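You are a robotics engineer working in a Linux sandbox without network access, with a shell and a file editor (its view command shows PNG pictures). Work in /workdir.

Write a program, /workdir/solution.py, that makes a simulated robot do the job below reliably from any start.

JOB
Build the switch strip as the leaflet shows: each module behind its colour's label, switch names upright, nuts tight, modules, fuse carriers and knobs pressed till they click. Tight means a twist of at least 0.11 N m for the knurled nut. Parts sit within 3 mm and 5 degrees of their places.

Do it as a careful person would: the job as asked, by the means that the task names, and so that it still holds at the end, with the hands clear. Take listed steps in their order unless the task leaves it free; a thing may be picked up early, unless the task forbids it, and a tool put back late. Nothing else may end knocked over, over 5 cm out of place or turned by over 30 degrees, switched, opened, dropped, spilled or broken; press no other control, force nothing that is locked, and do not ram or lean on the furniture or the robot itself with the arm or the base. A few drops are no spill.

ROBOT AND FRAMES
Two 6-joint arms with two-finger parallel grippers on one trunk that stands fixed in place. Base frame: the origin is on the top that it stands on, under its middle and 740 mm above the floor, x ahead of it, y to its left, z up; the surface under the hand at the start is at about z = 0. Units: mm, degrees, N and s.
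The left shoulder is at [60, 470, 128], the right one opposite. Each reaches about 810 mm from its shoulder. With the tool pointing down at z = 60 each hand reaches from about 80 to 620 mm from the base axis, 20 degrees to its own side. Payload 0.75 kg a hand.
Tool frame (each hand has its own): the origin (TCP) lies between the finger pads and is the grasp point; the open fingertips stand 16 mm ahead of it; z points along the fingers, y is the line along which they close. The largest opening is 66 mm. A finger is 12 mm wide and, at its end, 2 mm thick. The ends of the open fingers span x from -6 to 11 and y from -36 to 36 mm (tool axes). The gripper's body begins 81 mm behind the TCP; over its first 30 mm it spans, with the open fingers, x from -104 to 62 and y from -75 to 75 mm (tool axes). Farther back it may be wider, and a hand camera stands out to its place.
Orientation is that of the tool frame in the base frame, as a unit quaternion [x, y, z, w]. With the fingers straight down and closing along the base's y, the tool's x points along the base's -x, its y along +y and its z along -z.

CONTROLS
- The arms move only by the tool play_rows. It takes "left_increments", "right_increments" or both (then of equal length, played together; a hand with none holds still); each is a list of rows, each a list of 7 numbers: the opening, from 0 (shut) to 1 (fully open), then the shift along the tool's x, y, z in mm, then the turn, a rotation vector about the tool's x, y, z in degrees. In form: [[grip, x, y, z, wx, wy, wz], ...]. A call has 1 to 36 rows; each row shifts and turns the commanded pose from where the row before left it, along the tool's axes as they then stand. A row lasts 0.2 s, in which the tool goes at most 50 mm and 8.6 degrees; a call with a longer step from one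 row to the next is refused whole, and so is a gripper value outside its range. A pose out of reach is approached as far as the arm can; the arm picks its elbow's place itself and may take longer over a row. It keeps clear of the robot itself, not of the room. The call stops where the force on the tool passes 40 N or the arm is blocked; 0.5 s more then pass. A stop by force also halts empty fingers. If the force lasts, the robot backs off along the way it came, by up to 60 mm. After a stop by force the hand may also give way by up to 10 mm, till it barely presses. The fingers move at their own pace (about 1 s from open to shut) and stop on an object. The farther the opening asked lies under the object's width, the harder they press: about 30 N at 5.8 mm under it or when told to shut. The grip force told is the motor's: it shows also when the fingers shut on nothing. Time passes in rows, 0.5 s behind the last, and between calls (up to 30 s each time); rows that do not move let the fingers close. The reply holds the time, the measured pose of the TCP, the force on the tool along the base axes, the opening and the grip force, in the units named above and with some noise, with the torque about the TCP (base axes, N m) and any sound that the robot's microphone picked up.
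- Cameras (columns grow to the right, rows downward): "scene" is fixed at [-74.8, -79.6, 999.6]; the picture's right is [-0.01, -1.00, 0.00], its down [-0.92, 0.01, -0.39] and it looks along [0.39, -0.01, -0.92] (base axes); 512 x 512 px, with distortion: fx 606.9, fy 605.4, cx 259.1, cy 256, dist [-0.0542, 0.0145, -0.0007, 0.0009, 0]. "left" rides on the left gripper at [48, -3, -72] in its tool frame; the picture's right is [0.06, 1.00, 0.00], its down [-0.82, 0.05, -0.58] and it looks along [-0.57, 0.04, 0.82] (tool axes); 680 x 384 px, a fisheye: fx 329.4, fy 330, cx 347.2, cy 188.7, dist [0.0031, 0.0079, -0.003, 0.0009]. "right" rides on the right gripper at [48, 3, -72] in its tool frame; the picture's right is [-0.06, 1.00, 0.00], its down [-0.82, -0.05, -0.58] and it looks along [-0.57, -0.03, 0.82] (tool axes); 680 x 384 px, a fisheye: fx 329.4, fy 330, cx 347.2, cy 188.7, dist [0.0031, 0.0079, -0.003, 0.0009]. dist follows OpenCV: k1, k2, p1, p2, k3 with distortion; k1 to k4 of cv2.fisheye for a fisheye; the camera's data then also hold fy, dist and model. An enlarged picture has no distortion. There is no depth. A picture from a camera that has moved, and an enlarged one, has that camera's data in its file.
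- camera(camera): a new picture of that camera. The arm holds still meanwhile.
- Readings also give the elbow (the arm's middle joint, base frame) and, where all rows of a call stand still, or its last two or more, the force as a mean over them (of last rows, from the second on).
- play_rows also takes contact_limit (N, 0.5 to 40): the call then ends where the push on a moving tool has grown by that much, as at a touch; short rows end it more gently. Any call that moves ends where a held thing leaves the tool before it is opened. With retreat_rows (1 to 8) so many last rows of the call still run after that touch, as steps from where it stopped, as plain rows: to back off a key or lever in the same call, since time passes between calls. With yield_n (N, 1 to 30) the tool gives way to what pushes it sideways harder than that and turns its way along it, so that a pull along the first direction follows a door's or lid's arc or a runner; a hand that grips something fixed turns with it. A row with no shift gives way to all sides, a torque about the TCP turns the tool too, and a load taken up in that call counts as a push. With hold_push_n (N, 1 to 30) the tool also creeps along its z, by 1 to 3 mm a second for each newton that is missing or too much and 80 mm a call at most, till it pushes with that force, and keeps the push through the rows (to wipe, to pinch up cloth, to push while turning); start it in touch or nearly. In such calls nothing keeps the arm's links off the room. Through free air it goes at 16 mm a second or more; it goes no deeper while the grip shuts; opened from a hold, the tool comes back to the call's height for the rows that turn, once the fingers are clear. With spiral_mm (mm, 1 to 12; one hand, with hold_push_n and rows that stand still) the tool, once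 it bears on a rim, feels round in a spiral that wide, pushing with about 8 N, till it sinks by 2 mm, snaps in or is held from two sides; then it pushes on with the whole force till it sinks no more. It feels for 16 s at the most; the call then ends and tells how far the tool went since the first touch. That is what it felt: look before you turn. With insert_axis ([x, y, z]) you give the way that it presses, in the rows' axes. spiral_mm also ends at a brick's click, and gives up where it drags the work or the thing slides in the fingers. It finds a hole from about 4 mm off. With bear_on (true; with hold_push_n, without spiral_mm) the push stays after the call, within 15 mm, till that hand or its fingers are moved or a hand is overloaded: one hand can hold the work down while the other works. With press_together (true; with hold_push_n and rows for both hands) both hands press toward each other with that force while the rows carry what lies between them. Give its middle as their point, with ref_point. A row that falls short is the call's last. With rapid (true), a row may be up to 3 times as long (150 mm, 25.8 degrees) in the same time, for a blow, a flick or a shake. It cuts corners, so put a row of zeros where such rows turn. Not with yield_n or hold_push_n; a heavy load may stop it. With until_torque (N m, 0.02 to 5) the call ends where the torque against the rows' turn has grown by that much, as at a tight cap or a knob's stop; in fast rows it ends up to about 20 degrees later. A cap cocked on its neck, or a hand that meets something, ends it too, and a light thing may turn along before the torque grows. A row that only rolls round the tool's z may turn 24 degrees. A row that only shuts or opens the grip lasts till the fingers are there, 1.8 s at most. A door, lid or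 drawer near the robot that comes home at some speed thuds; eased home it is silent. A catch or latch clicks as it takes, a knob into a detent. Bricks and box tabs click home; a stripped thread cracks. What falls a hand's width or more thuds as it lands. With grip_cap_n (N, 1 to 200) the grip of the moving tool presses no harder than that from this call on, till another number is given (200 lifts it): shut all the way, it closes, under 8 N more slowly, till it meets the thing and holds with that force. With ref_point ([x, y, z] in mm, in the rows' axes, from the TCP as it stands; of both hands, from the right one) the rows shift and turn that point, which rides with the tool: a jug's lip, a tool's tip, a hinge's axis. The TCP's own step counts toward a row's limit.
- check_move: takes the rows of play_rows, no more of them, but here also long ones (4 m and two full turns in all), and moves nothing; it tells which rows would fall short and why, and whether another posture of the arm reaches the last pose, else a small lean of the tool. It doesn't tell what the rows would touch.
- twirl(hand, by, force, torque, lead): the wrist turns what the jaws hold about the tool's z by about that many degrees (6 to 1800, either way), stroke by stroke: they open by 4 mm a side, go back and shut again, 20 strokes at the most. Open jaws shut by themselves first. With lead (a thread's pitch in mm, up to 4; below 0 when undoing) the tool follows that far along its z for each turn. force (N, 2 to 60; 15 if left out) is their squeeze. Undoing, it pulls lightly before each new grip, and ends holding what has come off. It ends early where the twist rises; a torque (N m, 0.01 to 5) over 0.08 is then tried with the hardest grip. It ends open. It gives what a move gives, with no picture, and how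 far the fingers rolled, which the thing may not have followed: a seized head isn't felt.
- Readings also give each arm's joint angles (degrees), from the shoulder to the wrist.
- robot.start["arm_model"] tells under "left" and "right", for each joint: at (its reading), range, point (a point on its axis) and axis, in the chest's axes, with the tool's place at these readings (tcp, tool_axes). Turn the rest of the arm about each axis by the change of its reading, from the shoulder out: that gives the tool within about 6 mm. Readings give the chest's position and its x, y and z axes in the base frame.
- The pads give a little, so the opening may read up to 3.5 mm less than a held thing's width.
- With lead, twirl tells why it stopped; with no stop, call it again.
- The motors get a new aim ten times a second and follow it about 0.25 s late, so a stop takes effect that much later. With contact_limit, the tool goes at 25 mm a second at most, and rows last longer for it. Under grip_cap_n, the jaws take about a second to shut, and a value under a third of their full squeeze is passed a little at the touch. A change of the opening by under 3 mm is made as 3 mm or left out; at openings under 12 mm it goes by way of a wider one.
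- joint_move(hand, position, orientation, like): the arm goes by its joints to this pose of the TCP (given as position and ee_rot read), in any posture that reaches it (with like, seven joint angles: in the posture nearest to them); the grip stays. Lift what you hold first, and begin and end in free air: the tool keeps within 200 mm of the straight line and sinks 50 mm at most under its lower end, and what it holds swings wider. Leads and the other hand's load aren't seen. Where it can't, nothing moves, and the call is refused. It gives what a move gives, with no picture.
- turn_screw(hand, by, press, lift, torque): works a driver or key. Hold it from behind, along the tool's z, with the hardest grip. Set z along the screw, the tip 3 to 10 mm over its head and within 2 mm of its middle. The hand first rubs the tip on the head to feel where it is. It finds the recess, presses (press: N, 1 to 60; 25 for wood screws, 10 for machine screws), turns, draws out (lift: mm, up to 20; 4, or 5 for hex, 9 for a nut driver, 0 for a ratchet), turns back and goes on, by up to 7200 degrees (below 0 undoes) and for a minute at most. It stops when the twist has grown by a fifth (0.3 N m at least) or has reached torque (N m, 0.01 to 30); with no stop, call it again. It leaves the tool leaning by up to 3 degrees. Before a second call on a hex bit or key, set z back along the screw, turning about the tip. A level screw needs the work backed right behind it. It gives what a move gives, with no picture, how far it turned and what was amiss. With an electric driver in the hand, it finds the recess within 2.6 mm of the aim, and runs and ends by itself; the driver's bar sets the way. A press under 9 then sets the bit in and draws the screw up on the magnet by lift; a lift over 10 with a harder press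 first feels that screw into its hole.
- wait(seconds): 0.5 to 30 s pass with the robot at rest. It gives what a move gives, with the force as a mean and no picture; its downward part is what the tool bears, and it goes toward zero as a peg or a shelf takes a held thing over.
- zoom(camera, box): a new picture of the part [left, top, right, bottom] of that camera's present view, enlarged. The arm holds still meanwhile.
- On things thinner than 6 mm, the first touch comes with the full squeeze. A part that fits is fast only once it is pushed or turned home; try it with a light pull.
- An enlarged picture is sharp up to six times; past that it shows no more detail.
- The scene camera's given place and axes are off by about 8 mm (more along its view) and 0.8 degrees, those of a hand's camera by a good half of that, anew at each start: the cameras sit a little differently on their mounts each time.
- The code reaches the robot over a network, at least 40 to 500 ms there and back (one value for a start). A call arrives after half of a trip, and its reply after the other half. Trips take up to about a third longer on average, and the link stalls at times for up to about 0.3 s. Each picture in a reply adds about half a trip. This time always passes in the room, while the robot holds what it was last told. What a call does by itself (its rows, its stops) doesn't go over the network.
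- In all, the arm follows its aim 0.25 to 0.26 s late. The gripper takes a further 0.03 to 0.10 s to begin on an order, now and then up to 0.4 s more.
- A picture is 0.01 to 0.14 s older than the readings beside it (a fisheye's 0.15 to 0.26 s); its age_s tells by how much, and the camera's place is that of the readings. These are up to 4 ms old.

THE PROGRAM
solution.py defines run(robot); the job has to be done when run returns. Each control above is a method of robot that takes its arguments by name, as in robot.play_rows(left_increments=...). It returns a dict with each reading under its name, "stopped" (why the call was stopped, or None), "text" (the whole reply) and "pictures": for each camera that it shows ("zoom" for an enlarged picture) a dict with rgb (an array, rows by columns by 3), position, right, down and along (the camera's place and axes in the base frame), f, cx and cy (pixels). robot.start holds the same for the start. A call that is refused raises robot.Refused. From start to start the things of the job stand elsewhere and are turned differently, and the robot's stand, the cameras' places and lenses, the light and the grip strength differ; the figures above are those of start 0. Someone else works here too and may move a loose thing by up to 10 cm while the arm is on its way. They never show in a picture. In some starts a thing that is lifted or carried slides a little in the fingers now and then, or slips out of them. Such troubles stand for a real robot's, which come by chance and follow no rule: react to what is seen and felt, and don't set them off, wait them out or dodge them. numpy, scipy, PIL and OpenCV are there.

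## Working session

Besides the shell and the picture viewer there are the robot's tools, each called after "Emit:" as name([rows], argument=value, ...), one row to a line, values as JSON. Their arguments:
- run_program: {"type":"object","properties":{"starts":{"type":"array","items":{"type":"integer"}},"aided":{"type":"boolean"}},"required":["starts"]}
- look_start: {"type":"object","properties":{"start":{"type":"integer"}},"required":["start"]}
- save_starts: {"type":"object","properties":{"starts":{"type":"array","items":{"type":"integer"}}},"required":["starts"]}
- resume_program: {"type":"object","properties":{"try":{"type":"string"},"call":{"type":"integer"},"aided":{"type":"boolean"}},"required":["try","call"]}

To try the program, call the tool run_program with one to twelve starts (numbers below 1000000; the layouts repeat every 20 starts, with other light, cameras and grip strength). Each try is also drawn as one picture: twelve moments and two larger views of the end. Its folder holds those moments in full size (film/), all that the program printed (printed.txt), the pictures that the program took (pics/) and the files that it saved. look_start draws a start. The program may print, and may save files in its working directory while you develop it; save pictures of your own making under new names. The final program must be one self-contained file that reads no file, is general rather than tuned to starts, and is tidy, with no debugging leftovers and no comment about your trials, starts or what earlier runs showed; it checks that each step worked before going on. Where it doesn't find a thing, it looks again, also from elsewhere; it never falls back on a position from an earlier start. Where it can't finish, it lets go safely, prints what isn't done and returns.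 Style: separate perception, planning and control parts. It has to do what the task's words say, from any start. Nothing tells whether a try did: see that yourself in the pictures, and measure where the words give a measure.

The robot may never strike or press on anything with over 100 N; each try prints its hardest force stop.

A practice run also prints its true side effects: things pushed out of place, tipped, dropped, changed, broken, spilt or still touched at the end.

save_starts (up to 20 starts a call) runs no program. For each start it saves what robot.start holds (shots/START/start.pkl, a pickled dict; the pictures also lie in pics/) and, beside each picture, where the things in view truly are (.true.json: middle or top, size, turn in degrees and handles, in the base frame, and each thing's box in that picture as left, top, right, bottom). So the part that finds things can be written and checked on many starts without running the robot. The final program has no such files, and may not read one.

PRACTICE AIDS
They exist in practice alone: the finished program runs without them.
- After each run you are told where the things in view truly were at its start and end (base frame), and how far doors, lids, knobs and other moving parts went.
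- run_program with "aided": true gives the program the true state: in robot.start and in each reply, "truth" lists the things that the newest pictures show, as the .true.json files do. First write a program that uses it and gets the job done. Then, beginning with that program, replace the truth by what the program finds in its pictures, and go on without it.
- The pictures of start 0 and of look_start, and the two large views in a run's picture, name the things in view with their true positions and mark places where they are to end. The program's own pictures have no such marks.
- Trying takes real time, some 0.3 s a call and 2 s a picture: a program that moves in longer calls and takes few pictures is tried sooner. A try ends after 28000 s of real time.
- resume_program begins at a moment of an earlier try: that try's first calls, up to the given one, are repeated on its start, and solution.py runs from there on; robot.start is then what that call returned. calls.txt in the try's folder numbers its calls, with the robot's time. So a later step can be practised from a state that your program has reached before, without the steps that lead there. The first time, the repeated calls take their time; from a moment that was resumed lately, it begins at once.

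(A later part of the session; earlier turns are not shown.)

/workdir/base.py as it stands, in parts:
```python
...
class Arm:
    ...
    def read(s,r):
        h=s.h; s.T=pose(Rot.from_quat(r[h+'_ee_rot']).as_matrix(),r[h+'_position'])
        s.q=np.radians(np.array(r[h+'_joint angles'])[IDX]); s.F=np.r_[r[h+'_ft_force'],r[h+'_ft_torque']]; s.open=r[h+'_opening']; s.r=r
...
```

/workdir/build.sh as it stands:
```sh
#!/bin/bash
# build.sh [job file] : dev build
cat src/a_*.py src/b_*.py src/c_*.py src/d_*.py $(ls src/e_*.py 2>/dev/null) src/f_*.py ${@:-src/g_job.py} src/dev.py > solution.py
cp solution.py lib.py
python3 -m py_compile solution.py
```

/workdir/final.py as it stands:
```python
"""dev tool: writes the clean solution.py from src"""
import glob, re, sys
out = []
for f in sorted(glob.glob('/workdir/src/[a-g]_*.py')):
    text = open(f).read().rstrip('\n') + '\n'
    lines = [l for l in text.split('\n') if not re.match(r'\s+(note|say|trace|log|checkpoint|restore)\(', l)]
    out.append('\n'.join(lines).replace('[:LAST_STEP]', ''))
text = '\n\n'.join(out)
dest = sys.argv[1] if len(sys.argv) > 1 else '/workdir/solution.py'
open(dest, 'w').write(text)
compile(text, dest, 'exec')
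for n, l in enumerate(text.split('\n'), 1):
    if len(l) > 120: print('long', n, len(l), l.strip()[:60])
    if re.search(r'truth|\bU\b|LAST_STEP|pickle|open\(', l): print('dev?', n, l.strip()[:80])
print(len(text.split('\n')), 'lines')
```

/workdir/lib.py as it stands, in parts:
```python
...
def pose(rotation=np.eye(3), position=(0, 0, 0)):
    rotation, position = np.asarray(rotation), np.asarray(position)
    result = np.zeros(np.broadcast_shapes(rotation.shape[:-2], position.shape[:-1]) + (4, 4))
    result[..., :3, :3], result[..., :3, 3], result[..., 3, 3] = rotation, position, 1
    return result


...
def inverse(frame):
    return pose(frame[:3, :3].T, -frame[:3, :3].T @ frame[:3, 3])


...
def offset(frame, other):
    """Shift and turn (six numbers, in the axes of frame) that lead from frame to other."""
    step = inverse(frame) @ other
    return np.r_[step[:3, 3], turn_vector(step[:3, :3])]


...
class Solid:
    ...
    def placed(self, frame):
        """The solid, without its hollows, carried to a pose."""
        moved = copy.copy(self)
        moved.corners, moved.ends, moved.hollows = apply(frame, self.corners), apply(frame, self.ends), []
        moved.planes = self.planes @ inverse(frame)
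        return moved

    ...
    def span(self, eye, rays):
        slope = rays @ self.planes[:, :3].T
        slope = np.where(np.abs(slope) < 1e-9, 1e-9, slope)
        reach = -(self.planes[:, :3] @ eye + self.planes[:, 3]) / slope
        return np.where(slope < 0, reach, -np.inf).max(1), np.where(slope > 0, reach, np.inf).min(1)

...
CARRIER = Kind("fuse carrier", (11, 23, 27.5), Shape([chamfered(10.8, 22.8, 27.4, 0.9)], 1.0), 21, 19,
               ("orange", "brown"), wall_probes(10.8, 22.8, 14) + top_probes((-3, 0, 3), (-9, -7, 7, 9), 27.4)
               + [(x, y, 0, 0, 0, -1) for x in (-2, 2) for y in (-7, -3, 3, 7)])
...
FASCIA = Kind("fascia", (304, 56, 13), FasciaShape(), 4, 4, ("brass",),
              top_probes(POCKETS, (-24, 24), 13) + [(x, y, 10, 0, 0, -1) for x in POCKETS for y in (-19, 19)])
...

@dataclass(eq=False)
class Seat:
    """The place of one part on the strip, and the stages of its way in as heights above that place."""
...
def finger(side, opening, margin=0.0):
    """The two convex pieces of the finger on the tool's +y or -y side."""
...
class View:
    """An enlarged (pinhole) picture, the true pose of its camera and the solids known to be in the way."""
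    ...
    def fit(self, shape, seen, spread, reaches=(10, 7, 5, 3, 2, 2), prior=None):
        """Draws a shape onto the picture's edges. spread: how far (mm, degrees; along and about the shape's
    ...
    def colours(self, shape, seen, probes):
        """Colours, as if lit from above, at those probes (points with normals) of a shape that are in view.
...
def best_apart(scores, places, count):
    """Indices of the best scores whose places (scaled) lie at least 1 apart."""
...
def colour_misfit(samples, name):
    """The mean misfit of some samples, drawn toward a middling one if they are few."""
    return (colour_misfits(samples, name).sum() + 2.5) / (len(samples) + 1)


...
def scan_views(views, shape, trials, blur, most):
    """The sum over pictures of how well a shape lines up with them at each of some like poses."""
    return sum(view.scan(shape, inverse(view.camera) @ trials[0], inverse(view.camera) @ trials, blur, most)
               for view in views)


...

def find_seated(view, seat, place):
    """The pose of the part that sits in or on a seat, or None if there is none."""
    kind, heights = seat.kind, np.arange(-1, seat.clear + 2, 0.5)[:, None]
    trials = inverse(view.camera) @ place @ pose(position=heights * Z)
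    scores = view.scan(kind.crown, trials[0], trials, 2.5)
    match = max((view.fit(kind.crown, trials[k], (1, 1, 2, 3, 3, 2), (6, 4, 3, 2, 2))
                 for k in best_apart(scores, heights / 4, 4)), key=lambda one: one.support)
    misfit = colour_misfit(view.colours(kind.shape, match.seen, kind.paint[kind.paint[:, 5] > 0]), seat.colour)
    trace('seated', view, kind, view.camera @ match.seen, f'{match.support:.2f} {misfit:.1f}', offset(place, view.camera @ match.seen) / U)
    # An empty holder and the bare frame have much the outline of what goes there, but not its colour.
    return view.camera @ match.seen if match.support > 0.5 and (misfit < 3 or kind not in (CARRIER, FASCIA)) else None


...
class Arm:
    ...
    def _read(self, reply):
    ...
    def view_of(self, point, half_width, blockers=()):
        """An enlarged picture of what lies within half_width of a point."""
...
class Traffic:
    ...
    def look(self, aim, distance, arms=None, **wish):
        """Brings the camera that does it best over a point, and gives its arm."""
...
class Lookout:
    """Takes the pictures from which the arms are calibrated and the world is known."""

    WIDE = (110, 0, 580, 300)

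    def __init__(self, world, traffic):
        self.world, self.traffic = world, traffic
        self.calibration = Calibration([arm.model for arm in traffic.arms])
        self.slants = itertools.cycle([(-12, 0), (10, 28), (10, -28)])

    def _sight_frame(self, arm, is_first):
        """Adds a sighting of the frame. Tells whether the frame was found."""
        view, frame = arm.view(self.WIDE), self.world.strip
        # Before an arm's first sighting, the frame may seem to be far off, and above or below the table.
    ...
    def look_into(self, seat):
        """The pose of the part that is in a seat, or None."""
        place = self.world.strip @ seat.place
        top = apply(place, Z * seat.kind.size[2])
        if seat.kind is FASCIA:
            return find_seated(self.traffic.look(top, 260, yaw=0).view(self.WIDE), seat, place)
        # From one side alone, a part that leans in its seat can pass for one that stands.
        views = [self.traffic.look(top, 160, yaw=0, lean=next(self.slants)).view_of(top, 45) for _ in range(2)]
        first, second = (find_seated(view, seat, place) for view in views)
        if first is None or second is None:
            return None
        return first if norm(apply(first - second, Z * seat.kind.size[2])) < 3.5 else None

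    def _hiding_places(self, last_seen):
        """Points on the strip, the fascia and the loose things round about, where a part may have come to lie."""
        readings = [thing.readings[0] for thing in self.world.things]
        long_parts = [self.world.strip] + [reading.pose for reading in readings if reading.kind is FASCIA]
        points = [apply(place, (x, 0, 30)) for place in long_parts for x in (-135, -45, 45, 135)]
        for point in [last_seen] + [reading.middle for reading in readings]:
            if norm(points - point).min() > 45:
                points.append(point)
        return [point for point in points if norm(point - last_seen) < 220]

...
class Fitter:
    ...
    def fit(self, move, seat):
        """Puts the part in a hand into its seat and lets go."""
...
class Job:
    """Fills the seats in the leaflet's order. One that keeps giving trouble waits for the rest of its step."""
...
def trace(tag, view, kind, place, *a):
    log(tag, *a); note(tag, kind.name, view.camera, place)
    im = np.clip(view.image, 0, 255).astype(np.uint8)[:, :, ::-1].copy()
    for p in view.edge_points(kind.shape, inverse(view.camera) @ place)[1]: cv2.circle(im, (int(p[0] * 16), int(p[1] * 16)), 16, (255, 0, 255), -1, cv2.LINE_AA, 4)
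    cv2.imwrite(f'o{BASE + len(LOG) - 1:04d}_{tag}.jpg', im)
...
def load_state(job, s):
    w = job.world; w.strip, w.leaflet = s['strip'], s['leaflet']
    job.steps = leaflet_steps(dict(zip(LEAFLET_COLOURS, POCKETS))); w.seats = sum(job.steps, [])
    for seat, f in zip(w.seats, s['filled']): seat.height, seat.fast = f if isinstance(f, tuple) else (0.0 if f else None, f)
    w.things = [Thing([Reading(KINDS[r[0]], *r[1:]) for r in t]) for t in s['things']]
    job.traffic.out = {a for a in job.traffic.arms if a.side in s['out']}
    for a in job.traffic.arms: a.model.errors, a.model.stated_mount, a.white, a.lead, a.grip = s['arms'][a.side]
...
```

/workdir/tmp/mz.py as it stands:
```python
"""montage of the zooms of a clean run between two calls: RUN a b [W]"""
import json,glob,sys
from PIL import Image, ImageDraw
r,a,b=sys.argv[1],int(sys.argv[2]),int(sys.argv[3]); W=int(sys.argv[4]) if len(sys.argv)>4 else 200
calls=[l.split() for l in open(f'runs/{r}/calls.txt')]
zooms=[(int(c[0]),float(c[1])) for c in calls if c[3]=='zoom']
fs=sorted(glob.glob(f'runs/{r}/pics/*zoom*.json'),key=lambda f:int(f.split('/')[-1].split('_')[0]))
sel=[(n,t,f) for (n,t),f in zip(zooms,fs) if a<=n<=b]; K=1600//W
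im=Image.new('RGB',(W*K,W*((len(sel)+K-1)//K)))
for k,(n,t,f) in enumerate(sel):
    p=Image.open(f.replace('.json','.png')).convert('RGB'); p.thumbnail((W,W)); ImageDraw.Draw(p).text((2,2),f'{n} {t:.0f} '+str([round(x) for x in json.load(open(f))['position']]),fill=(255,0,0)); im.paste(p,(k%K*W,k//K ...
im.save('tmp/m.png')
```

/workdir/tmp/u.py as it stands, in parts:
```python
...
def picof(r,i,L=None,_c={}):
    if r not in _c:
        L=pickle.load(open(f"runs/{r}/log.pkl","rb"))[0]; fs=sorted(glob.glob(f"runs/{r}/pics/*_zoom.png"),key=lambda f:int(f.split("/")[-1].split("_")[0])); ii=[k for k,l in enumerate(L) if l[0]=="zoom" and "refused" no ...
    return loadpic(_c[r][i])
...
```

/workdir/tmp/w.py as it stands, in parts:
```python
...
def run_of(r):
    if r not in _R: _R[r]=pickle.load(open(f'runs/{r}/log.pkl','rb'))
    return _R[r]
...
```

```bash
cd /workdir && cat > tmp/e72.py <<'EOF'
from tmp.ed import *
span(P,'def find_seated(','@dataclass(eq=False)\nclass Thing','''def find_seated(views, seat, place):
    """The pose of the part that sits in or on a seat, or None if there is none."""
    kind, asides = seat.kind, (0, -0.8, 0.8, -1.6, 1.6)
    moves = np.array(list(itertools.product(asides, asides, np.arange(-2, seat.clear + 2, 0.5))))
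    trials = place @ pose(position=moves)
    starts = trials[best_apart(scan_views(views, kind.crown, trials, 3.5, 200), moves / (1.5, 1.5, 2), 8)]
    matches = max(([view.fit(kind.crown, inverse(view.camera) @ start, (1, 1, 2, 3, 3, 2), (8, 6, 4, 3, 2, 2))
                    for view in views] for start in starts), key=lambda fits: sum(one.support for one in fits))
    support, probes = np.mean([match.support for match in matches]), kind.paint[kind.paint[:, 5] > 0]
    paint = np.vstack([view.colours(kind.shape, match.seen, probes) for view, match in zip(views, matches)])
    trace('seated', views[0], kind, views[0].camera @ matches[0].seen, f'{support:.2f} {colour_misfit(paint, seat.colour):.1f}', offset(place, views[0].camera @ matches[0].seen) / U)
    # An empty holder and the bare frame have much the outline of what goes there, but not its colour.
    if support < 0.5 or (kind in (CARRIER, FASCIA) and colour_misfit(paint, seat.colour) > 3):
        return None
    return views[0].camera @ matches[0].seen


''')
span(C,'''        if seat.kind is FASCIA:
            return find_seated(''','''    def _hiding_places''','''        if seat.kind is FASCIA:
            views = [self.traffic.look(top, 260, yaw=0).view(self.WIDE)]
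        else:
            # From one side alone, a part that leans in its seat can pass for one that stands.
            views = [self.traffic.look(top, 160, yaw=0, lean=slant).view_of(top, 45) for slant in self.SLANTS]
        return find_seated(views, seat, place)

''')
sub(C,'''    WIDE = (110, 0, 580, 300)
''','''    WIDE = (110, 0, 580, 300)
    SLANTS = (-12, 0), (10, 28), (10, -28)
''')
sub(C,'itertools.cycle([(-12, 0), (10, 28), (10, -28)])','itertools.cycle(self.SLANTS)')
EOF
python3 -m tmp.e72 && ./build.sh && cat > tmp/see5.py <<'EOF'
import re,glob,sys,pickle
from tmp.w import *
import lib
got=[]
lib.trace=lambda tag,view,kind,place,*a: got.append(a)
for d in sorted(glob.glob('runs/0[4-7]*_start*/text.txt')):
    r=d.split('/')[1]
    if int(r[:3])<45: continue
    T=open(d).read().split('\n')
    try: LOGS,N=run_of(r)
    except Exception as e: print(r,e); continue
    olds=[l for l in T if ' seated ' in l]; notes=[n for n in N if n[1]=='seated']
    states=[n[3] for n in N if n[1]=='state']
    for l,n in zip(olds,notes):
        if n[2]!='fascia' or not states: continue
        c=n[0]
        class R: start=LOGS[0][2]
        job=Job(R); load_state(job,states[-1])
        for a in job.traffic.arms: a._read([q[2] for q in LOGS[:c+1] if q[0] in('play_rows','start') and 'refused' not in q[2]][-1])
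        arm=[a for a in job.traffic.arms if a.side==LOGS[c][1]['camera']][0]
        seat=[s for s in job.world.seats if s.kind is FASCIA][0]
        v=View(picof(r,c),arm.camera,[p.placed(arm.tool) for s in(-1,1) for p in finger(s,arm.opening,1.0)],arm.white)
        p=find_seated([v],seat,job.world.strip@seat.place)
        o=l.split('seated ')[1]; oz=float(re.findall(r'-?[\d.]+',o)[4])
        print(r[:3]+r[9:],o[:8],'z%.1f'%oz,'->',got[-1][0],'z%.1f'%got[-1][1][2],'NONE' if p is None else '',end=' | ')
    _=sys.modules['tmp.w']._R.pop(r,None)
EOF
python3 -m tmp.see5 | fold -w 200
```

```text
045101 0.88 0.5 z1.5 -> 0.89 0.6 z1.5  | 045102 0.91 0.5 z1.5 -> 0.91 0.6 z1.4  | 045104 0.90 0.6 z0.8 -> 0.90 0.7 z0.7  | 045105 0.90 0.3 z0.8 -> 0.90 0.4 z0.8  | 045106 0.91 2.1 z1.3 -> 0.91 2.1 z1.
2  | 045107 0.90 0.6 z0.9 -> 0.91 0.7 z0.8  | 047100 0.88 0.5 z1.2 -> 0.88 0.5 z1.1  | 047103 0.89 1.0 z1.5 -> 0.89 1.1 z1.4  | 047108 0.91 0.6 z1.0 -> 0.91 0.5 z1.0  | 047109 0.88 0.6 z0.7 -> 0.88 0.
6 z0.7  | 047116 0.91 0.8 z1.1 -> 0.91 0.8 z1.1  | 047117 0.90 0.6 z1.3 -> 0.90 0.7 z1.2  | 047119 0.92 0.9 z1.2 -> 0.92 1.2 z1.0  | 051110 0.90 0.7 z0.9 -> 0.89 0.8 z0.9  | 051111 0.89 0.5 z0.8 -> 0.
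89 0.5 z0.9  | 051113 0.90 0.3 z1.0 -> 0.90 0.4 z1.0  | 051114 0.60 8.6 z-1.2 -> 0.74 8.6 z-3.0 NONE | 051114 0.93 0.7 z3.1 -> 0.93 0.7 z3.0  | 051115 0.91 0.4 z1.7 -> 0.91 0.4 z1.7  | 051118 0.91 0.5
 z0.9 -> 0.91 0.6 z0.9  | 051128 0.91 1.4 z1.2 -> 0.91 1.7 z1.1  | 051132 0.89 1.0 z1.2 -> 0.89 0.9 z1.1  | 053212 0.91 1.4 z1.3 -> 0.91 1.3 z1.1  | 053213 0.89 0.3 z1.6 -> 0.90 0.3 z1.7  | 053214 0.8
8 0.4 z0.4 -> 0.88 0.4 z0.4  | 053215 0.88 0.6 z1.3 -> 0.89 0.6 z1.3  | 053216 0.90 0.6 z1.5 -> 0.90 0.6 z1.5  | 053217 0.90 0.7 z1.4 -> 0.90 0.6 z1.0  | 053218 0.90 0.4 z1.3 -> 0.90 0.5 z1.2  | 05321
9 0.89 0.4 z1.2 -> 0.89 0.5 z1.0  | 053220 0.91 1.0 z1.4 -> 0.91 1.0 z1.4  | 053221 0.90 1.3 z1.2 -> 0.90 1.3 z1.1  | 053222 0.90 0.8 z1.2 -> 0.90 0.7 z1.2  | 053223 0.91 0.7 z1.2 -> 0.91 0.7 z1.2  | 
058220 0.91 1.1 z1.5 -> 0.91 1.1 z1.5  | 060220 0.52 8.6 z-1.5 -> 0.67 8.6 z-5.9 NONE | 060220 0.90 1.2 z1.5 -> 0.91 1.2 z1.5  | 061220 0.40 8.6 z-1.4 -> 0.43 8.6 z-4.2 NONE | 061220 0.40 8.6 z-1.8 ->
 0.41 8.6 z3.0 NONE | 061220 0.39 8.6 z-1.6 -> 0.42 8.6 z4.1 NONE | 061220 0.35 8.6 z-1.3 -> 0.42 8.6 z-4.7 NONE | 061220 0.40 8.6 z-1.8 -> 0.42 8.6 z-5.3 NONE | 062220 0.37 8.6 z-1.9 -> 0.40 8.6 z-3.
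0 NONE | 062220 0.91 0.5 z1.3 -> 0.91 0.5 z1.3  | 063220 0.53 8.6 z-1.7 -> 0.70 8.6 z-3.6 NONE | 063220 0.90 0.6 z1.2 -> 0.91 0.6 z1.2  | 064220 0.53 8.6 z-1.7 -> 0.72 8.6 z-3.4 NONE | 064220 0.89 0.6
 z1.4 -> 0.89 0.6 z1.4  | 065224 0.91 0.4 z0.8 -> 0.91 0.4 z0.7  | 065225 0.90 0.4 z0.6 -> 0.90 0.4 z0.6  | 065226 0.91 1.7 z1.4 -> 0.91 1.7 z1.3  | 065227 0.88 0.4 z1.0 -> 0.88 0.4 z1.0  | 065229 0.8
9 0.8 z0.8 -> 0.89 0.8 z0.8  | 065230 0.91 0.7 z1.5 -> 0.91 0.7 z1.4  | 065231 0.88 0.6 z1.1 -> 0.88 0.6 z1.0  | 065232 0.88 0.9 z1.4 -> 0.88 0.9 z1.0  | 065233 0.89 1.3 z1.4 -> 0.90 1.3 z1.4  | 06523
4 0.90 0.4 z0.7 -> 0.90 0.4 z0.7  | 065235 0.90 0.5 z0.9 -> 0.90 0.5 z1.0  | 071258 0.90 0.6 z1.1 -> 0.90 0.6 z1.1  | 071259 0.90 0.7 z1.1 -> 0.90 0.7 z1.0  | 071260 0.88 0.5 z1.1 -> 0.88 0.5 z1.0  | 
071261 0.91 1.1 z1.0 -> 0.91 1.1 z1.0  | 071262 0.89 0.5 z0.9 -> 0.89 0.5 z0.9  | 071263 0.89 2.1 z1.3 -> 0.90 2.1 z1.2  | 
```

```bash
cd /workdir && grep -n -B12 -A3 "seated 0.93" runs/051_start114/text.txt | cut -c1-200; grep -h "seated" runs/053*/text.txt | cut -c1-100
```

```text
167- 576 relocate 0.83 [-0.2  0.1  0.2 -0.2  0.  -0.1] {'brass': 295}
168- 581 shut r [ 0.7 -0.2  1.2 -0.2  0.4  0.1] F [0.6 0.4 2.1] op 36.3  
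169- 584 held 0.83 [ 0.1 -0.9  0.3 -1.4  0.2  0.2]
170- 587 down r [-0.7  1.2  0.2  0.1  0.3 -0. ] F [0.4 3.4 4.1] op 36.3  
171- 593 == brass fascia at +0 mm fit 0.0 r [402.6 -54.    7.2] [ 297.8 -102.    30. ] pitch 0 F [-2.1 -1.2 -5.1] op 65.9  
172- 595 relocate 0.89 [-0.1 -0.1 -0.1 -0.1 -0.  -0.1] {'brass': 506}
173- 601 shut r [-0.2  1.1  0.9 -0.2  0.3 -0.4] F [-6.3 -8.4  1.3] op 55.9  
174- 605 held 0.83 [-0.4  0.  -2.7 -0.2 -0.3 -0.1]
175- 607 lined r [-0.1 -0.6 30.6  0.3  0.5 -0.3] F [-1.   0.   1.7] op 55.9  
176- 608 touch r [-0.4 -0.9  8.  -0.1 -0.1  0.6] F [1.9 3.1 2.4] op 55.9  
177- 609 felt r [ 0.5 -0.8  2.2  0.5 -1.9 -0.1] F [-2.4  2.   6.1] op 55.9   the right tool went since the first touch: [0.3, 0.1, -5.6]
178- 610 felt r [ 2.5 -1.   0.9  0.9 -0.7  1.3] F [-4.9  1.6  6. ] op 55.9   the right tool went since the first touch: [0.1, 2.3, -1.3]
179: 616 seated 0.93 0.7 [ 0.4 -0.2  3.1 -3.3 -0.1 -0. ]
180- 616 checkpoint
181- 618 == orange fuse carrier at -28 mm stage 7.6 r [ 150.3 -258.6    5.8] [ 199.1 -209.5    5.4] pitch 16 F [0.6 5.8 1. ] op 65.9  
182- 620 relocate 0.76 [-0.1  0.5  0.9 -0.1 -0.2 -0.1] {'orange': 25, 'brown': -31}
 558 seated 0.91 1.4 [ 0.4  0.4  1.3  0.2 -0.3  0.2]
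 538 seated 0.89 0.3 [ 0.1  0.6  1.6 -0.2 -0.4  0. ]
 503 seated 0.88 0.4 [ 0.1 -0.7  0.4  0.  -0.  -0.1]
 536 seated 0.88 0.6 [ 0.2 -0.2  1.3 -0.1 -0.4 -0. ]
 559 seated 0.90 0.6 [ 0.3 -0.4  1.5 -0.2 -0.3 -0.2]
 538 seated 0.90 0.7 [ 0.2 -0.3  1.4 -0.1  0.4  0.2]
 556 seated 0.90 0.4 [ 0.2  0.7  1.3  0.  -0.2 -0.1]
 596 seated 0.89 0.4 [-0.6  0.   1.2  0.1 -0.4  0. ]
 547 seated 0.91 1.0 [-0.4 -0.   1.4 -0.3 -0.4  0. ]
 575 seated 0.90 1.3 [ 0.5 -0.1  1.2  0.5 -0.2  0.1]
 593 seated 0.90 0.8 [ 0.4 -0.   1.2 -0.3 -0.3 -0.3]
 589 seated 0.91 0.7 [-0.2 -0.3  1.2 -0.2 -0.4 -0. ]
```

```bash
cd /workdir && cat > tmp/e73.py <<'EOF'
from tmp.ed import *
span(P,'''    # An empty holder and the bare frame''','@dataclass(eq=False)\nclass Thing','''    if kind in (CARRIER, FASCIA):
        # An empty holder and the bare frame have much the outline of what goes there, but not its colour.
        found = support > 0.65 and colour_misfit(paint, seat.colour) < 5
    else:
        found = support > 0.48
    return views[0].camera @ matches[0].seen if found else None


''')
EOF
python3 -m tmp.e73 && sed -n 128,424p src/e_plan.py; cat runs/068_start257/printed.txt
```

```text
def window_grasps():
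    """Pinches through two of the fascia's windows, round the bars beside the middle one: from its face or its back."""
    grasps = []
    for yaw, pitch in itertools.product((90, 270), np.arange(-37.5, 38, 7.5)):
        # From the back, the lower corner of a fingertip can go no farther than to the table.
        for flip, height in ((0, 8), (180, 12.5 - 5 * abs(np.sin(pitch * DEG)))):
            tool = pose(about(Z, yaw) @ about(Y, flip), Z * height) @ pose(about(Y, pitch) @ DOWN, -X * pitch / 10)
            grasps.append(Grasp(tool @ inverse(PINCH), 37.4, False, 16 * (abs(pitch) > 25)))
    return grasps


def grasps_of(kind):
    """Pinches across the part's length or width, at every pitch about the closing line."""
    grasps = window_grasps() if kind is FASCIA else []
    for yaw, pitch in itertools.product((0, 90, 180, 270), np.arange(-180, 180, 7.5)):
        lengthwise, height = yaw % 180 == 0, kind.collar if pitch == 0 else kind.waist
        width = kind.size[1] if lengthwise else kind.size[0]
        # A nut is held on the wrist's axis, to be turned about it.
        pinch = shift(z=PINCH[2, 3]) if kind is NUT and pitch == 0 else PINCH
        tool = pose(about(Z, yaw) @ about(Y, pitch) @ DOWN, Z * height) @ inverse(pinch)
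        if width < FULL_OPENING:
            grasps.append(Grasp(tool, width, pitch == 0 and (lengthwise or kind.is_round)))
    return grasps


def odd_grasps_of(kind):
    """Pinches for a part that no plain one reaches: somewhat aslant, or across its height."""
    grasps = grasps_of(kind)[::2]
    if kind is not FASCIA:
        # A dimmer is taken beside its shaft, and a lamp's dome may slide off the fingertip.
        height, asides = (kind.size[2], (-13, 13)) if kind is DIMMER else (min(kind.shape.high[2], 39), (0,))
        for side, pitch, aside in itertools.product((-90, 90), range(0, 360, 15), asides):
            tool = pose(about(Z, pitch) @ about(X, side), (0, aside, height / 2)) @ inverse(PINCH)
            if aside * tool[1, 2] < 4:
                grasps.append(Grasp(tool, height, False))
    return [Grasp(grasp.tool @ PINCH @ pose(about(X, slant)) @ inverse(PINCH), grasp.width, False)
            for grasp in grasps for slant in (0, -8, 8)]


def alike(kind, place, named=False):
    """The poses that cannot be told from a part's pose; a name on it, if that counts, leaves just one."""
    yaws = np.arange(0, 360, 15) if kind.is_round else (0,) if named else (0, 180)
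    return place @ pose(about(Z, yaws))


def strain(motors):
    """How close postures come to a joint's end, a stretched elbow or a straight wrist; inf if too close."""
    low, high = np.array([-160, -75, 27, -165, 20, -165]), np.array([160, 66, 165, 165, 113, 165])
    room = np.minimum(motors / DEG - low, high - motors / DEG)
    cost = (np.maximum(1 - room / (20, 10, 35, 20, 15, 20), 0) ** 2) @ (1.5, 1.5, 8, 1.5, 1.5, 1.5)
    return np.where((room > 0).all(-1), cost, np.inf)


def hold_costs(arm, terrain, grasps, places):
    """How awkward it is for an arm to hold a part, for each grasp (rows) at each place (columns)."""
    costs = np.full((len(grasps), len(places)), np.inf)
    holds = np.array([grasp.tool for grasp in grasps])
    pointing, closing = (holds[:, :3, axis] @ places[:, 2, :3].T for axis in (2, 1))
    rows, columns = np.nonzero((pointing < -0.48) & (np.abs(closing) < 0.35))
    if len(rows) == 0:
        return costs
    tools = places[columns] @ holds[rows]
    cost = strain(arm.model.motors(tools)) + 1.5 * (1 + tools[:, 2, 2]) + 12 * tools[:, 2, 1] ** 2
    cost += 0.5 * strain(arm.model.motors(shift(z=45) @ tools))
    alive = np.isfinite(cost)
    room = terrain.clearance(terrain.roomy, tools[alive], HAND_BODY)
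    cost[alive] += np.where(room > 7, np.maximum(1 - room / 25, 0), np.inf)
    alive = np.isfinite(cost)
    above, fingers = shift(z=70) @ tools[alive], finger_points(FULL_OPENING)[::5]
    cost[alive] += np.where(terrain.clearance(terrain.roomy, above, fingers) > 10, 0, np.inf)
    # A hold that only just fits is lost as soon as the part lies a little differently.
    cost[alive] += 1.5 * (terrain.clearance(terrain.wide, above, np.vstack([HAND_BODY[::2], fingers])) < 0)
    widths = np.array([grasp.width for grasp in grasps])[rows]
    for width in set(widths):
        chosen = np.isfinite(cost) & (widths == width)
        points = finger_points(width + PLAY)
        cost[chosen] += np.where(terrain.clearance(terrain.tight, tools[chosen], points) > 0.4, 0, np.inf)
        cost[chosen] += terrain.clearance(terrain.roomy, tools[chosen], points) < 0.4
    costs[rows, columns] = cost
    return costs


def staging_places(terrain, kind, source):
    """Free places on the table where a part can be put down: upright or as it lies, and also on any side
    if it is upside down or askew."""
    lying = kind.fallen(source)[:3, :3]
    rests, spacing, yaws = [np.eye(3)] + [lying] * (not upright(lying)), 45, np.arange(0, 360, 30)
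    if kind is FASCIA and upright(lying):
        yaws = heading(source) + np.arange(-10, 11, 5)
    elif lying[2, 2] < -0.9 or lying[2] @ source[2, :3] < 0.98:
        rests, spacing = rests + [about(axis, 90) for axis in ((X, -X) if kind is FASCIA else (X, -X, Y, -Y))], 80
    near = source[:2, 3] + np.array(list(itertools.product(range(-50, 51, spacing // 2 + 3), repeat=2)))
    spots = np.vstack([near, list(itertools.product(range(90, 500, spacing), range(-450, 451, spacing)))])
    spots = pose(position=np.c_[spots, np.zeros(len(spots))])
    rests = pose(about(Z, yaws))[:, None] @ np.array([kind.resting(rest) for rest in rests])
    places = (spots[:, None] @ rests.reshape(-1, 4, 4)).reshape(-1, 4, 4)
    shadow = (kind.skin - kind.size * Z / 2) * (1 + 10 / kind.size.max()) + kind.size * Z / 2
    return places[~terrain.under(terrain.roomy, apply(places, shadow)).any(1)]


def distrust(arm, grasps, shunned):
    """A further cost for each grasp that moves which have just failed have used."""
    return [2.0 * sum(move.arm is arm and np.allclose(move.grasp.tool, grasp.tool, atol=0.2) for move in shunned)
            for grasp in grasps]


def plan_move(arms, terrain, kind, source, seat, shunned=()):
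    """The first move on the cheapest way to a seat, or None. Moves by way of the table stand the part up, turn it
    or pass it on."""
    grasps = grasps_of(kind)
    sources = alike(kind, source, named=True)[:6]
    goals = alike(kind, seat, named=kind in (SWITCH, CARRIER))

    def table(holds, places):
        """Costs of the chosen holds (arms by grasps) at places."""
        costs = np.full(holds.shape + (len(places),), np.inf)
        for arm, chosen, rows in zip(arms, holds, costs):
            if chosen.any():
                rows[chosen] = hold_costs(arm, terrain, list(itertools.compress(grasps, chosen)), places)
        return costs

    def cheapest(ends, targets, is_final):
        totals = first + ends.min(2)
        side, index = np.unravel_index(totals.argmin(), totals.shape)
        return Move(arms[side], grasps[index], sources[taking[side, index].argmin()],
                    targets[ends[side, index].argmin()], is_final, totals.min())

    every = np.ones((len(arms), len(grasps)), bool)
    taking = table(every, sources)
    first = taking.min(2) + [distrust(arm, grasps, shunned) for arm in arms]
    ends = table(every & [grasp.fits for grasp in grasps], goals)
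    if np.isinf(ends).all():
        raise Interrupted("something is in the way at its seat")
    if np.isinf(first).all():
        return None
    best = cheapest(ends, goals, True)
    places = staging_places(terrain, kind, source)
    detour = STAGING_COST + 0.002 * norm(places[:, :3, 3] - source[:3, 3])
    for depth in (1, 2, 3):
        if best.cost < STAGING_COST * depth + 1.5 or len(places) == 0:
            break
        onward = ends.min(2)
        resting = (table(np.isfinite(onward), places) + onward[..., None]).min((0, 1)) + detour
        useful = places[np.isfinite(resting)]
        if len(useful) == 0:
            break
        ends = table(np.isfinite(first), useful) + resting[np.isfinite(resting)]
        best = min(best, cheapest(ends, useful, False), key=lambda move: move.cost)
        if best.cost > STAGING_COST * (depth + 1) + 1.5:
            ends = table(every, useful) + resting[np.isfinite(resting)]
    return best if np.isfinite(best.cost) else None


def plan_rescue(arms, terrain, kind, source, shunned):
    """A move that takes a part out of a tight or distant spot by an odd grasp, or None."""
    grasps, places, moves = odd_grasps_of(kind), staging_places(terrain, kind, source), []
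    onward = np.min([hold_costs(arm, terrain, grasps_of(kind)[::6], places) for arm in arms], axis=(0, 1))
    # A slanting pinch may squeeze the part out, so a straight one is preferred.
    slants = np.array([np.abs(grasp.tool[:3, 1]).max() < 0.999 for grasp in grasps])
    for arm in arms:
        taking = hold_costs(arm, terrain, grasps, source[None])[:, 0] + distrust(arm, grasps, shunned) + 4 * slants
        for index in taking.argsort()[:6]:
            costs = taking[index] + hold_costs(arm, terrain, [grasps[index]], places)[0] + onward
            costs += 0.004 * norm(places[:, :3, 3] - source[:3, 3])
            moves.append(Move(arm, grasps[index], source, places[costs.argmin()], False, costs.min()))
    return min((move for move in moves if np.isfinite(move.cost)), key=lambda move: move.cost, default=None)


def plan_shove(arms, terrain, reading):
    """An arm and its tool's poses at both ends of a level push that brings a thing into the open, or None."""
    points, fingers = apply(reading.pose, reading.kind.skin), finger_points(SHOVE_OPENING + 4)
    grasps, pushes, efforts = grasps_of(reading.kind), [], []
    for angle, length in itertools.product(range(0, 360, 15), (25, 40, 60, 85)):
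        way, across = about(Z, angle).T[:2]
        slide = pose(position=np.linspace(0, length, 16)[:, None] * way)
        if (terrain.clearance(terrain.tight, slide[3:], points).min() < -2
                or terrain.under(terrain.roomy, apply(slide[-1], points)).any()):
            continue
        # The thing may stop short, slide on or turn a little; it should be easy to take in each case.
        landings = [reading.kind.fallen(shift(*reading.middle + way * (length + miss)) @ pose(about(Z, twist))
                                        @ shift(*-reading.middle) @ reading.pose)
                    for miss, twist in itertools.product((-8, 6), (-15, 0, 15))]
        costs = np.min([hold_costs(arm, terrain, grasps, np.array(landings)) for arm in arms], axis=(0, 1))
        if np.isinf(costs).mean() > 0.5:
            continue
        onward = np.minimum(costs, 20).mean()
        for aside, lean, yaw in itertools.product((0, -4, 4, -8, 8), (0, -19, 19), (0, 180)):
            ahead = points[np.abs((points - reading.middle) @ across - aside) < 14]
            tip = reading.middle * (1, 1, 0) + way * (((ahead - reading.middle) @ way).min() - 9) + across * aside
            rotation = about(Z, angle) @ about(X, lean) @ about(Y, -10) @ about(Z, yaw) @ DOWN
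            tools = slide @ pose(rotation, tip) @ inverse(PINCH)
            height = 4 + max(-terrain.clearance(terrain.tight, tools, fingers).min(), points[:, 2].min())
            if height < ahead[:, 2].max() - 4:
                pushes.append(shift(z=height) @ tools[[0, -1]])
                efforts.append(onward + 0.03 * length + 0.15 * abs(aside) + 0.1 * height)
    if not pushes:
        return None
    bare, ends = Grasp(np.eye(4), SHOVE_OPENING - PLAY, False), np.reshape(pushes, (-1, 4, 4))
    costs = np.array([hold_costs(arm, terrain, [bare], ends).reshape(-1, 2).sum(1) + efforts for arm in arms])
    side, index = np.unravel_index(costs.argmin(), costs.shape)
    return (arms[side], *pushes[index]) if np.isfinite(costs.min()) else None


def plan_put_back(arm, terrain):
    """A free place on the table for the part in a hand, to lie as it lay before."""
    load = arm.load
    places = staging_places(terrain, load.kind, load.reading.pose)
    costs = hold_costs(arm, terrain, [load.grasp], places)[0] + 0.004 * norm(places[:, :3, 3] - load.reading.middle)
    return places[costs.argmin()] if np.isfinite(costs).any() else load.reading.pose


def plan_strokes(arms, terrain, place):
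    """The arm that turns a nut best, the tool's pose where a stroke begins, and the last joint's angle at its end."""
    tool = place @ next(grasp.tool for grasp in grasps_of(NUT) if grasp.fits)
    arm = min(arms, key=lambda one: np.nan_to_num(strain(one.model.motors(tool) * (1, 1, 1, 1, 1, 0))))
    postures = np.tile(arm.model.motors(tool), (31, 1))
    postures[:, 5] = np.linspace(-150, 150, 31) * DEG
    free = terrain.clearance(terrain.roomy, arm.model.tool(postures), HAND_BODY) > 10
    stroke = max(np.split(postures, np.flatnonzero(~free)), key=len)[1:]
    return arm, arm.model.tool(stroke[0]), stroke[-1, 5]


def plan_look(arm, terrain, aim, distance, yaw=None, lean=(18, 0), yaw_scale=30):
    """Cost and posture for looking at a point from a distance, along a line that the fingers leave free.

    The tool is turned about as far as yaw and lean (about its y and x) say; a lean of 18 looks straight down.
    """
    yaws = np.arange(-180, 180, 15) if yaw is None else yaw + np.arange(-60, 61, 15)
    options = np.array(list(itertools.product(yaws, range(-30, 31, 10), range(-30, 31, 10), (0, -25, 35))), float)
    rotations = (about(Z, options[:, 0]) @ DOWN @ about(Y, lean[0] + options[:, 1]) @ about(X, lean[1] + options[:, 2]))
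    mount = arm.model.mount
    rays = rotations @ mount[:3, :3] @ (0, -0.31, 0.95)
    tools = pose(rotations, aim - rays * (distance + options[:, 3:]) - rotations @ mount[:3, 3])
    postures = arm.model.motors(tools)
    options[:, 0] = 0 if yaw is None else options[:, 0] - yaw
    costs = strain(postures) + norm(options / (yaw_scale, 8, 8, 40)) + 0.15 * np.abs(postures - arm.motors).sum(1)
    costs[np.isnan(costs) | (rays[:, 2] > -0.7)] = np.inf
    alive = np.isfinite(costs)
    costs[alive] += np.where(terrain.headroom(tools[alive]) > 22, 0, np.inf)
    return costs.min(), postures[costs.argmin()]


def plan_rise(arm, terrain, tool, room=18):
    """The pose straight above a tool pose from which the hand is free to travel."""
    tools = pose(position=np.arange(15, 130, 5)[:, None] * Z) @ tool
    tools = tools[arm.model.motors(tools)[:, 2] > 24 * DEG]
    return tools[np.minimum(terrain.headroom(tools, arm.load), room).argmax()] if len(tools) else tool


def plan_sidestep(arm, terrain, tool):
    """The nearest pose at the height of a tool pose that is clear of anything tall beside it."""
    tools = pose(position=rings(*((radius, 0) for radius in (0, 12, 24, 40)), sides=8)) @ tool
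    free = (terrain.headroom(tools, arm.load) > 5) & (arm.model.motors(tools)[:, 2] > 20 * DEG)
    return tools[free.argmax()]


def plan_route(arm, terrain, goal):
    """Postures to pass on the way to a goal, or None. The arm is raised as far as it has to be,
    and tucked in or swerved aside if that is not enough."""
    def room(*postures, cruising=False):
        path = np.vstack([np.linspace(a, b, int(np.abs(b - a).max() / (1.5 * DEG)) + 2)
                          for a, b in zip(postures, postures[1:])])
        return terrain.headroom(arm.model.tool(path), arm.load, cruising).min()

    def raised(end):
        """Postures above one end of the way, as far up as the hand gets freely, with their effort."""
        least, found = min(room(end, end) - 3, 8), []
        for lift in (0, 5, 7.5, 10, 17, 28):
            swung = end - np.eye(6)[1] * lift * DEG
            straight = arm.model.motors(shift(z=7 * lift) @ arm.model.tool(end))
            if swung[1] > -95 * DEG and room(end, swung) >= least:
                found.append((lift, swung))
            elif np.isfinite(strain(straight)) and (lift <= 10 or room(end, straight) >= least):
                found.append((lift, straight))
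        return found

    start = arm.motors
    enough = min(room(start, start) - 2, room(goal, goal) - 2, 15)
    if np.abs(goal - start).max() < 12 * DEG and room(start, goal) > enough:
        return [goal]
    tucked = [np.r_[posture[0], np.array([-15, 95, 0, 90, 0]) * DEG] for posture in (start, goal)]
    highs = list(itertools.product(raised(start), raised(goal)))
    options = [(first + last + extra, [high, *middle, higher]) for (first, high), (last, higher) in highs
               for extra, middle in ((0, []), (30, tucked[:1]), (30, tucked[1:]), (50, tucked))]
    chance = np.random.default_rng(0)
    for (first, high), (last, higher) in highs * (150 // len(highs)):
        via = high + (higher - high) * chance.choice((0, 0.5, 1)) + chance.normal(size=6) * SWERVE
        if min(first, last) > 0 and np.isfinite(strain(via)):
            options.append((200, [high, via, higher]))
    best = (-np.inf, None)
    for effort, postures in sorted(options, key=lambda option: option[0]):
        if best[0] > (28 if effort < 200 else 12):
            break
        best = max(best, (room(*postures, cruising=True), postures), key=lambda option: option[0])
    return best[1] + [goal] if best[0] > 5 else None


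steel nut at +130 mm: stopped in row 8 (left hand): the held thing left the tool; the commanded pose is now the measured one
brass knob at +130 mm: stopped in row 3 (right hand): the held thing left the tool; the commanded pose is now the measured one
brass knob at +130 mm: no free way
The switch strip is built.
```

```bash
cd /workdir && wc -l runs/068_start257/calls.txt && n=$(wc -l < runs/068_start257/calls.txt) && python3 tmp/mz.py 068_start257 $((n-110)) $n 260 && tail -111 runs/068_start257/calls.txt | awk '{printf "%s:%.1f%s ", $1, $2-p, ($4=="zoom"?"z":""); p=$2}'
```

```text
915 runs/068_start257/calls.txt
805:1892.0 806:1.1 807:3.7 808:0.9 809:1.2 810:1.3 811:1.2 812:1.3 813:10.5 814:1.9 815:3.7 816:0.8 817:1.5 818:1.3 819:1.3 820:10.4 821:1.9 822:3.7 823:0.9 824:1.2 825:1.3 826:1.3 827:1.0 828:8.9 829:1.1 830:3.1 831:0.8 832:1.5 833:1.3 834:1.2 835:1.1 836:2.7 837:1.0 838:1.7 839:9.3 840:6.7 841:0.1z 842:1.5 843:1.8 844:1.5 845:1.2 846:1.1 847:1.3 848:4.7 849:0.2z 850:1.7 851:1.6 852:1.3 853:1.3 854:1.3 855:1.2 856:1.9 857:18.0 858:1.0 859:1.7 860:1.5 861:1.1 862:1.5 863:1.0 864:1.5 865:1.8 866:2.1 867:1.7 868:1.8 869:1.5 870:5.5 871:7.5 872:0.2z 873:1.4 874:1.6 875:2.1 876:1.2 877:1.1 878:2.0 879:0.8 880:1.3 881:7.7 882:0.2z 883:4.8 884:7.7 885:0.1z 886:4.2 887:0.2z 888:1.8 889:1.8 890:2.1 891:1.2 892:1.1 893:1.3 894:4.8 895:0.2z 896:1.6 897:1.7 898:1.3 899:1.9 900:5.1 901:1.1 902:1.5 903:1.5 904:1.0 905:1.5 906:1.1 907:2.2 908:1.3 909:1.3 910:2.0 911:1.9 912:2.1 913:1.3 914:1.3 915:6.1 
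```

View /workdir/tmp/m.png

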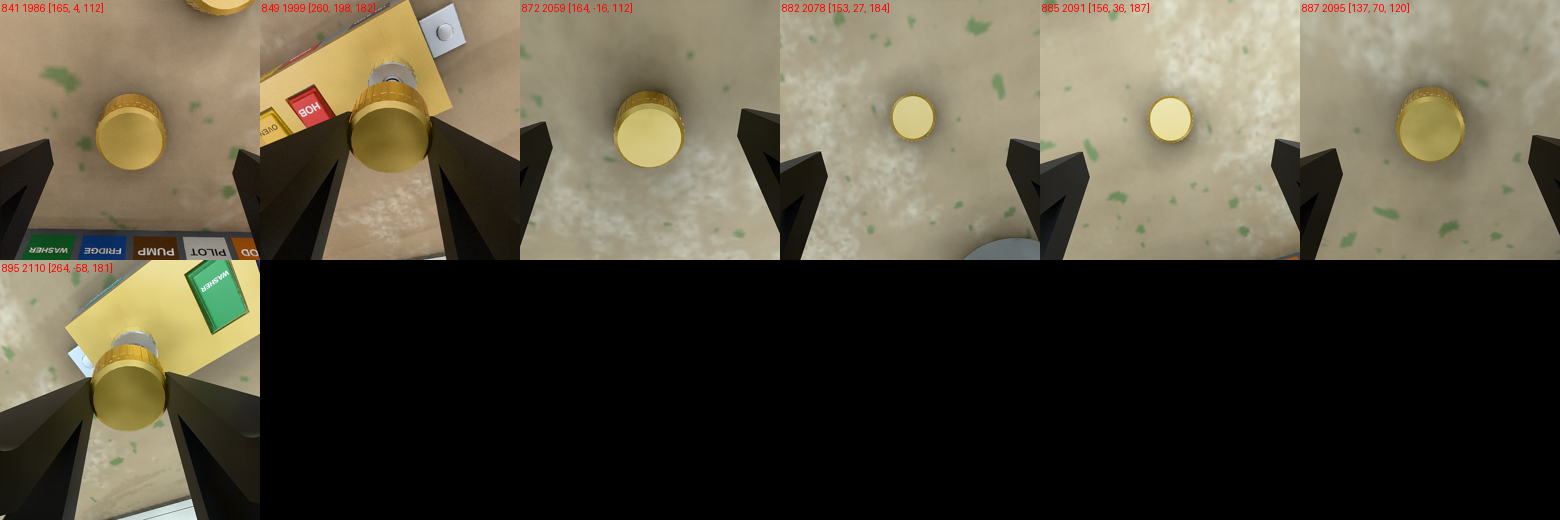

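```bash
cd /workdir && ls resume.txt 2>/dev/null; python3 final.py tmp/clean.py && python3 tmp/unused.py && python3 final.py && cp solution.py tmp/solution_072.py && rm -rf tmp/src_072 && cp -r src tmp/src_072 && sed -n 1,45p solution.py && diff tmp/solution_068.py solution.py
```

```text
2478 lines
def run 2472
2478 lines
"""Builds the switch strip that the leaflet shows.

Each arm is first calibrated against the screwed-down frame. The hand cameras then find the parts by
matching solid models to the pictures, and every part goes through the same cycle: look, turn it upright
or pass it to the other arm if need be, grip, line up by sight, press home, check.

Sections: geometry, the kit, perception, the arm's model, planning, control, the job.
Units are mm, N and radians; a pose is a 4 x 4 matrix in the base frame unless its name says otherwise.
"""
import contextlib
import copy
import itertools
from dataclasses import dataclass, field

import cv2
import numpy as np
from scipy.optimize import linear_sum_assignment
from scipy.spatial import ConvexHull
from scipy.spatial.transform import Rotation


class Interrupted(Exception):
    """A step cannot go on as planned; the job looks again and retries."""


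# ======================================================================================================
# Geometry
# ======================================================================================================

DEG = np.pi / 180
MM_AND_DEG = np.array([1, 1, 1, DEG, DEG, DEG])
X, Y, Z = np.eye(3)
DOWN = np.diag([-1.0, 1.0, -1.0])


def turn(vector):
    """Rotation matrix of a rotation vector, or a stack of them."""
    return Rotation.from_rotvec(vector).as_matrix()


def turn_vector(rotation):
    return Rotation.from_matrix(rotation).as_rotvec()


def about(axis, degrees):
961c961
< def find_seated(view, seat, place):
---
> def find_seated(views, seat, place):
963,970c963,976
<     kind, heights = seat.kind, np.arange(-1, seat.clear + 2, 0.5)[:, None]
<     trials = inverse(view.camera) @ place @ pose(position=heights * Z)
<     scores = view.scan(kind.crown, trials[0], trials, 2.5)
<     match = max((view.fit(kind.crown, trials[k], (1, 1, 2, 3, 3, 2), (6, 4, 3, 2, 2))
<                  for k in best_apart(scores, heights / 4, 4)), key=lambda one: one.support)
<     misfit = colour_misfit(view.colours(kind.shape, match.seen, kind.paint[kind.paint[:, 5] > 0]), seat.colour)
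<     # An empty holder and the bare frame have much the outline of what goes there, but not its colour.
<     return view.camera @ match.seen if match.support > 0.5 and (misfit < 3 or kind not in (CARRIER, FASCIA)) else None
---
>     kind, asides = seat.kind, (0, -0.8, 0.8, -1.6, 1.6)
>     moves = np.array(list(itertools.product(asides, asides, np.arange(-2, seat.clear + 2, 0.5))))
>     trials = place @ pose(position=moves)
>     starts = trials[best_apart(scan_views(views, kind.crown, trials, 3.5, 200), moves / (1.5, 1.5, 2), 8)]
>     matches = max(([view.fit(kind.crown, inverse(view.camera) @ start, (1, 1, 2, 3, 3, 2), (8, 6, 4, 3, 2, 2))
>                     for view in views] for start in starts), key=lambda fits: sum(one.support for one in fits))
>     support, probes = np.mean([match.support for match in matches]), kind.paint[kind.paint[:, 5] > 0]
>     paint = np.vstack([view.colours(kind.shape, match.seen, probes) for view, match in zip(views, matches)])
>     if kind in (CARRIER, FASCIA):
>         # An empty holder and the bare frame have much the outline of what goes there, but not its colour.
>         found = support > 0.65 and colour_misfit(paint, seat.colour) < 5
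>     else:
>         found = support > 0.48
>     return views[0].camera @ matches[0].seen if found else None
1901a1908
>     SLANTS = (-12, 0), (10, 28), (10, -28)
1906c1913
<         self.slants = itertools.cycle([(-12, 0), (10, 28), (10, -28)])
---
>         self.slants = itertools.cycle(self.SLANTS)
2045,2046c2052,2056
<             return find_seated(self.traffic.look(top, 260, yaw=0).view(self.WIDE), seat, place)
<         return find_seated(self.traffic.look(top, 160, yaw=0, lean=(-10, 0)).view_of(top, 45), seat, place)
---
>             views = [self.traffic.look(top, 260, yaw=0).view(self.WIDE)]
>         else:
>             # From one side alone, a part that leans in its seat can pass for one that stands.
>             views = [self.traffic.look(top, 160, yaw=0, lean=slant).view_of(top, 45) for slant in self.SLANTS]
>         return find_seated(views, seat, place)
2379c2389
<                 self.fitting[seat] = move
---
>                 self.fitting[seat], self.last_seen[seat] = move, move.target[:3, 3]
```

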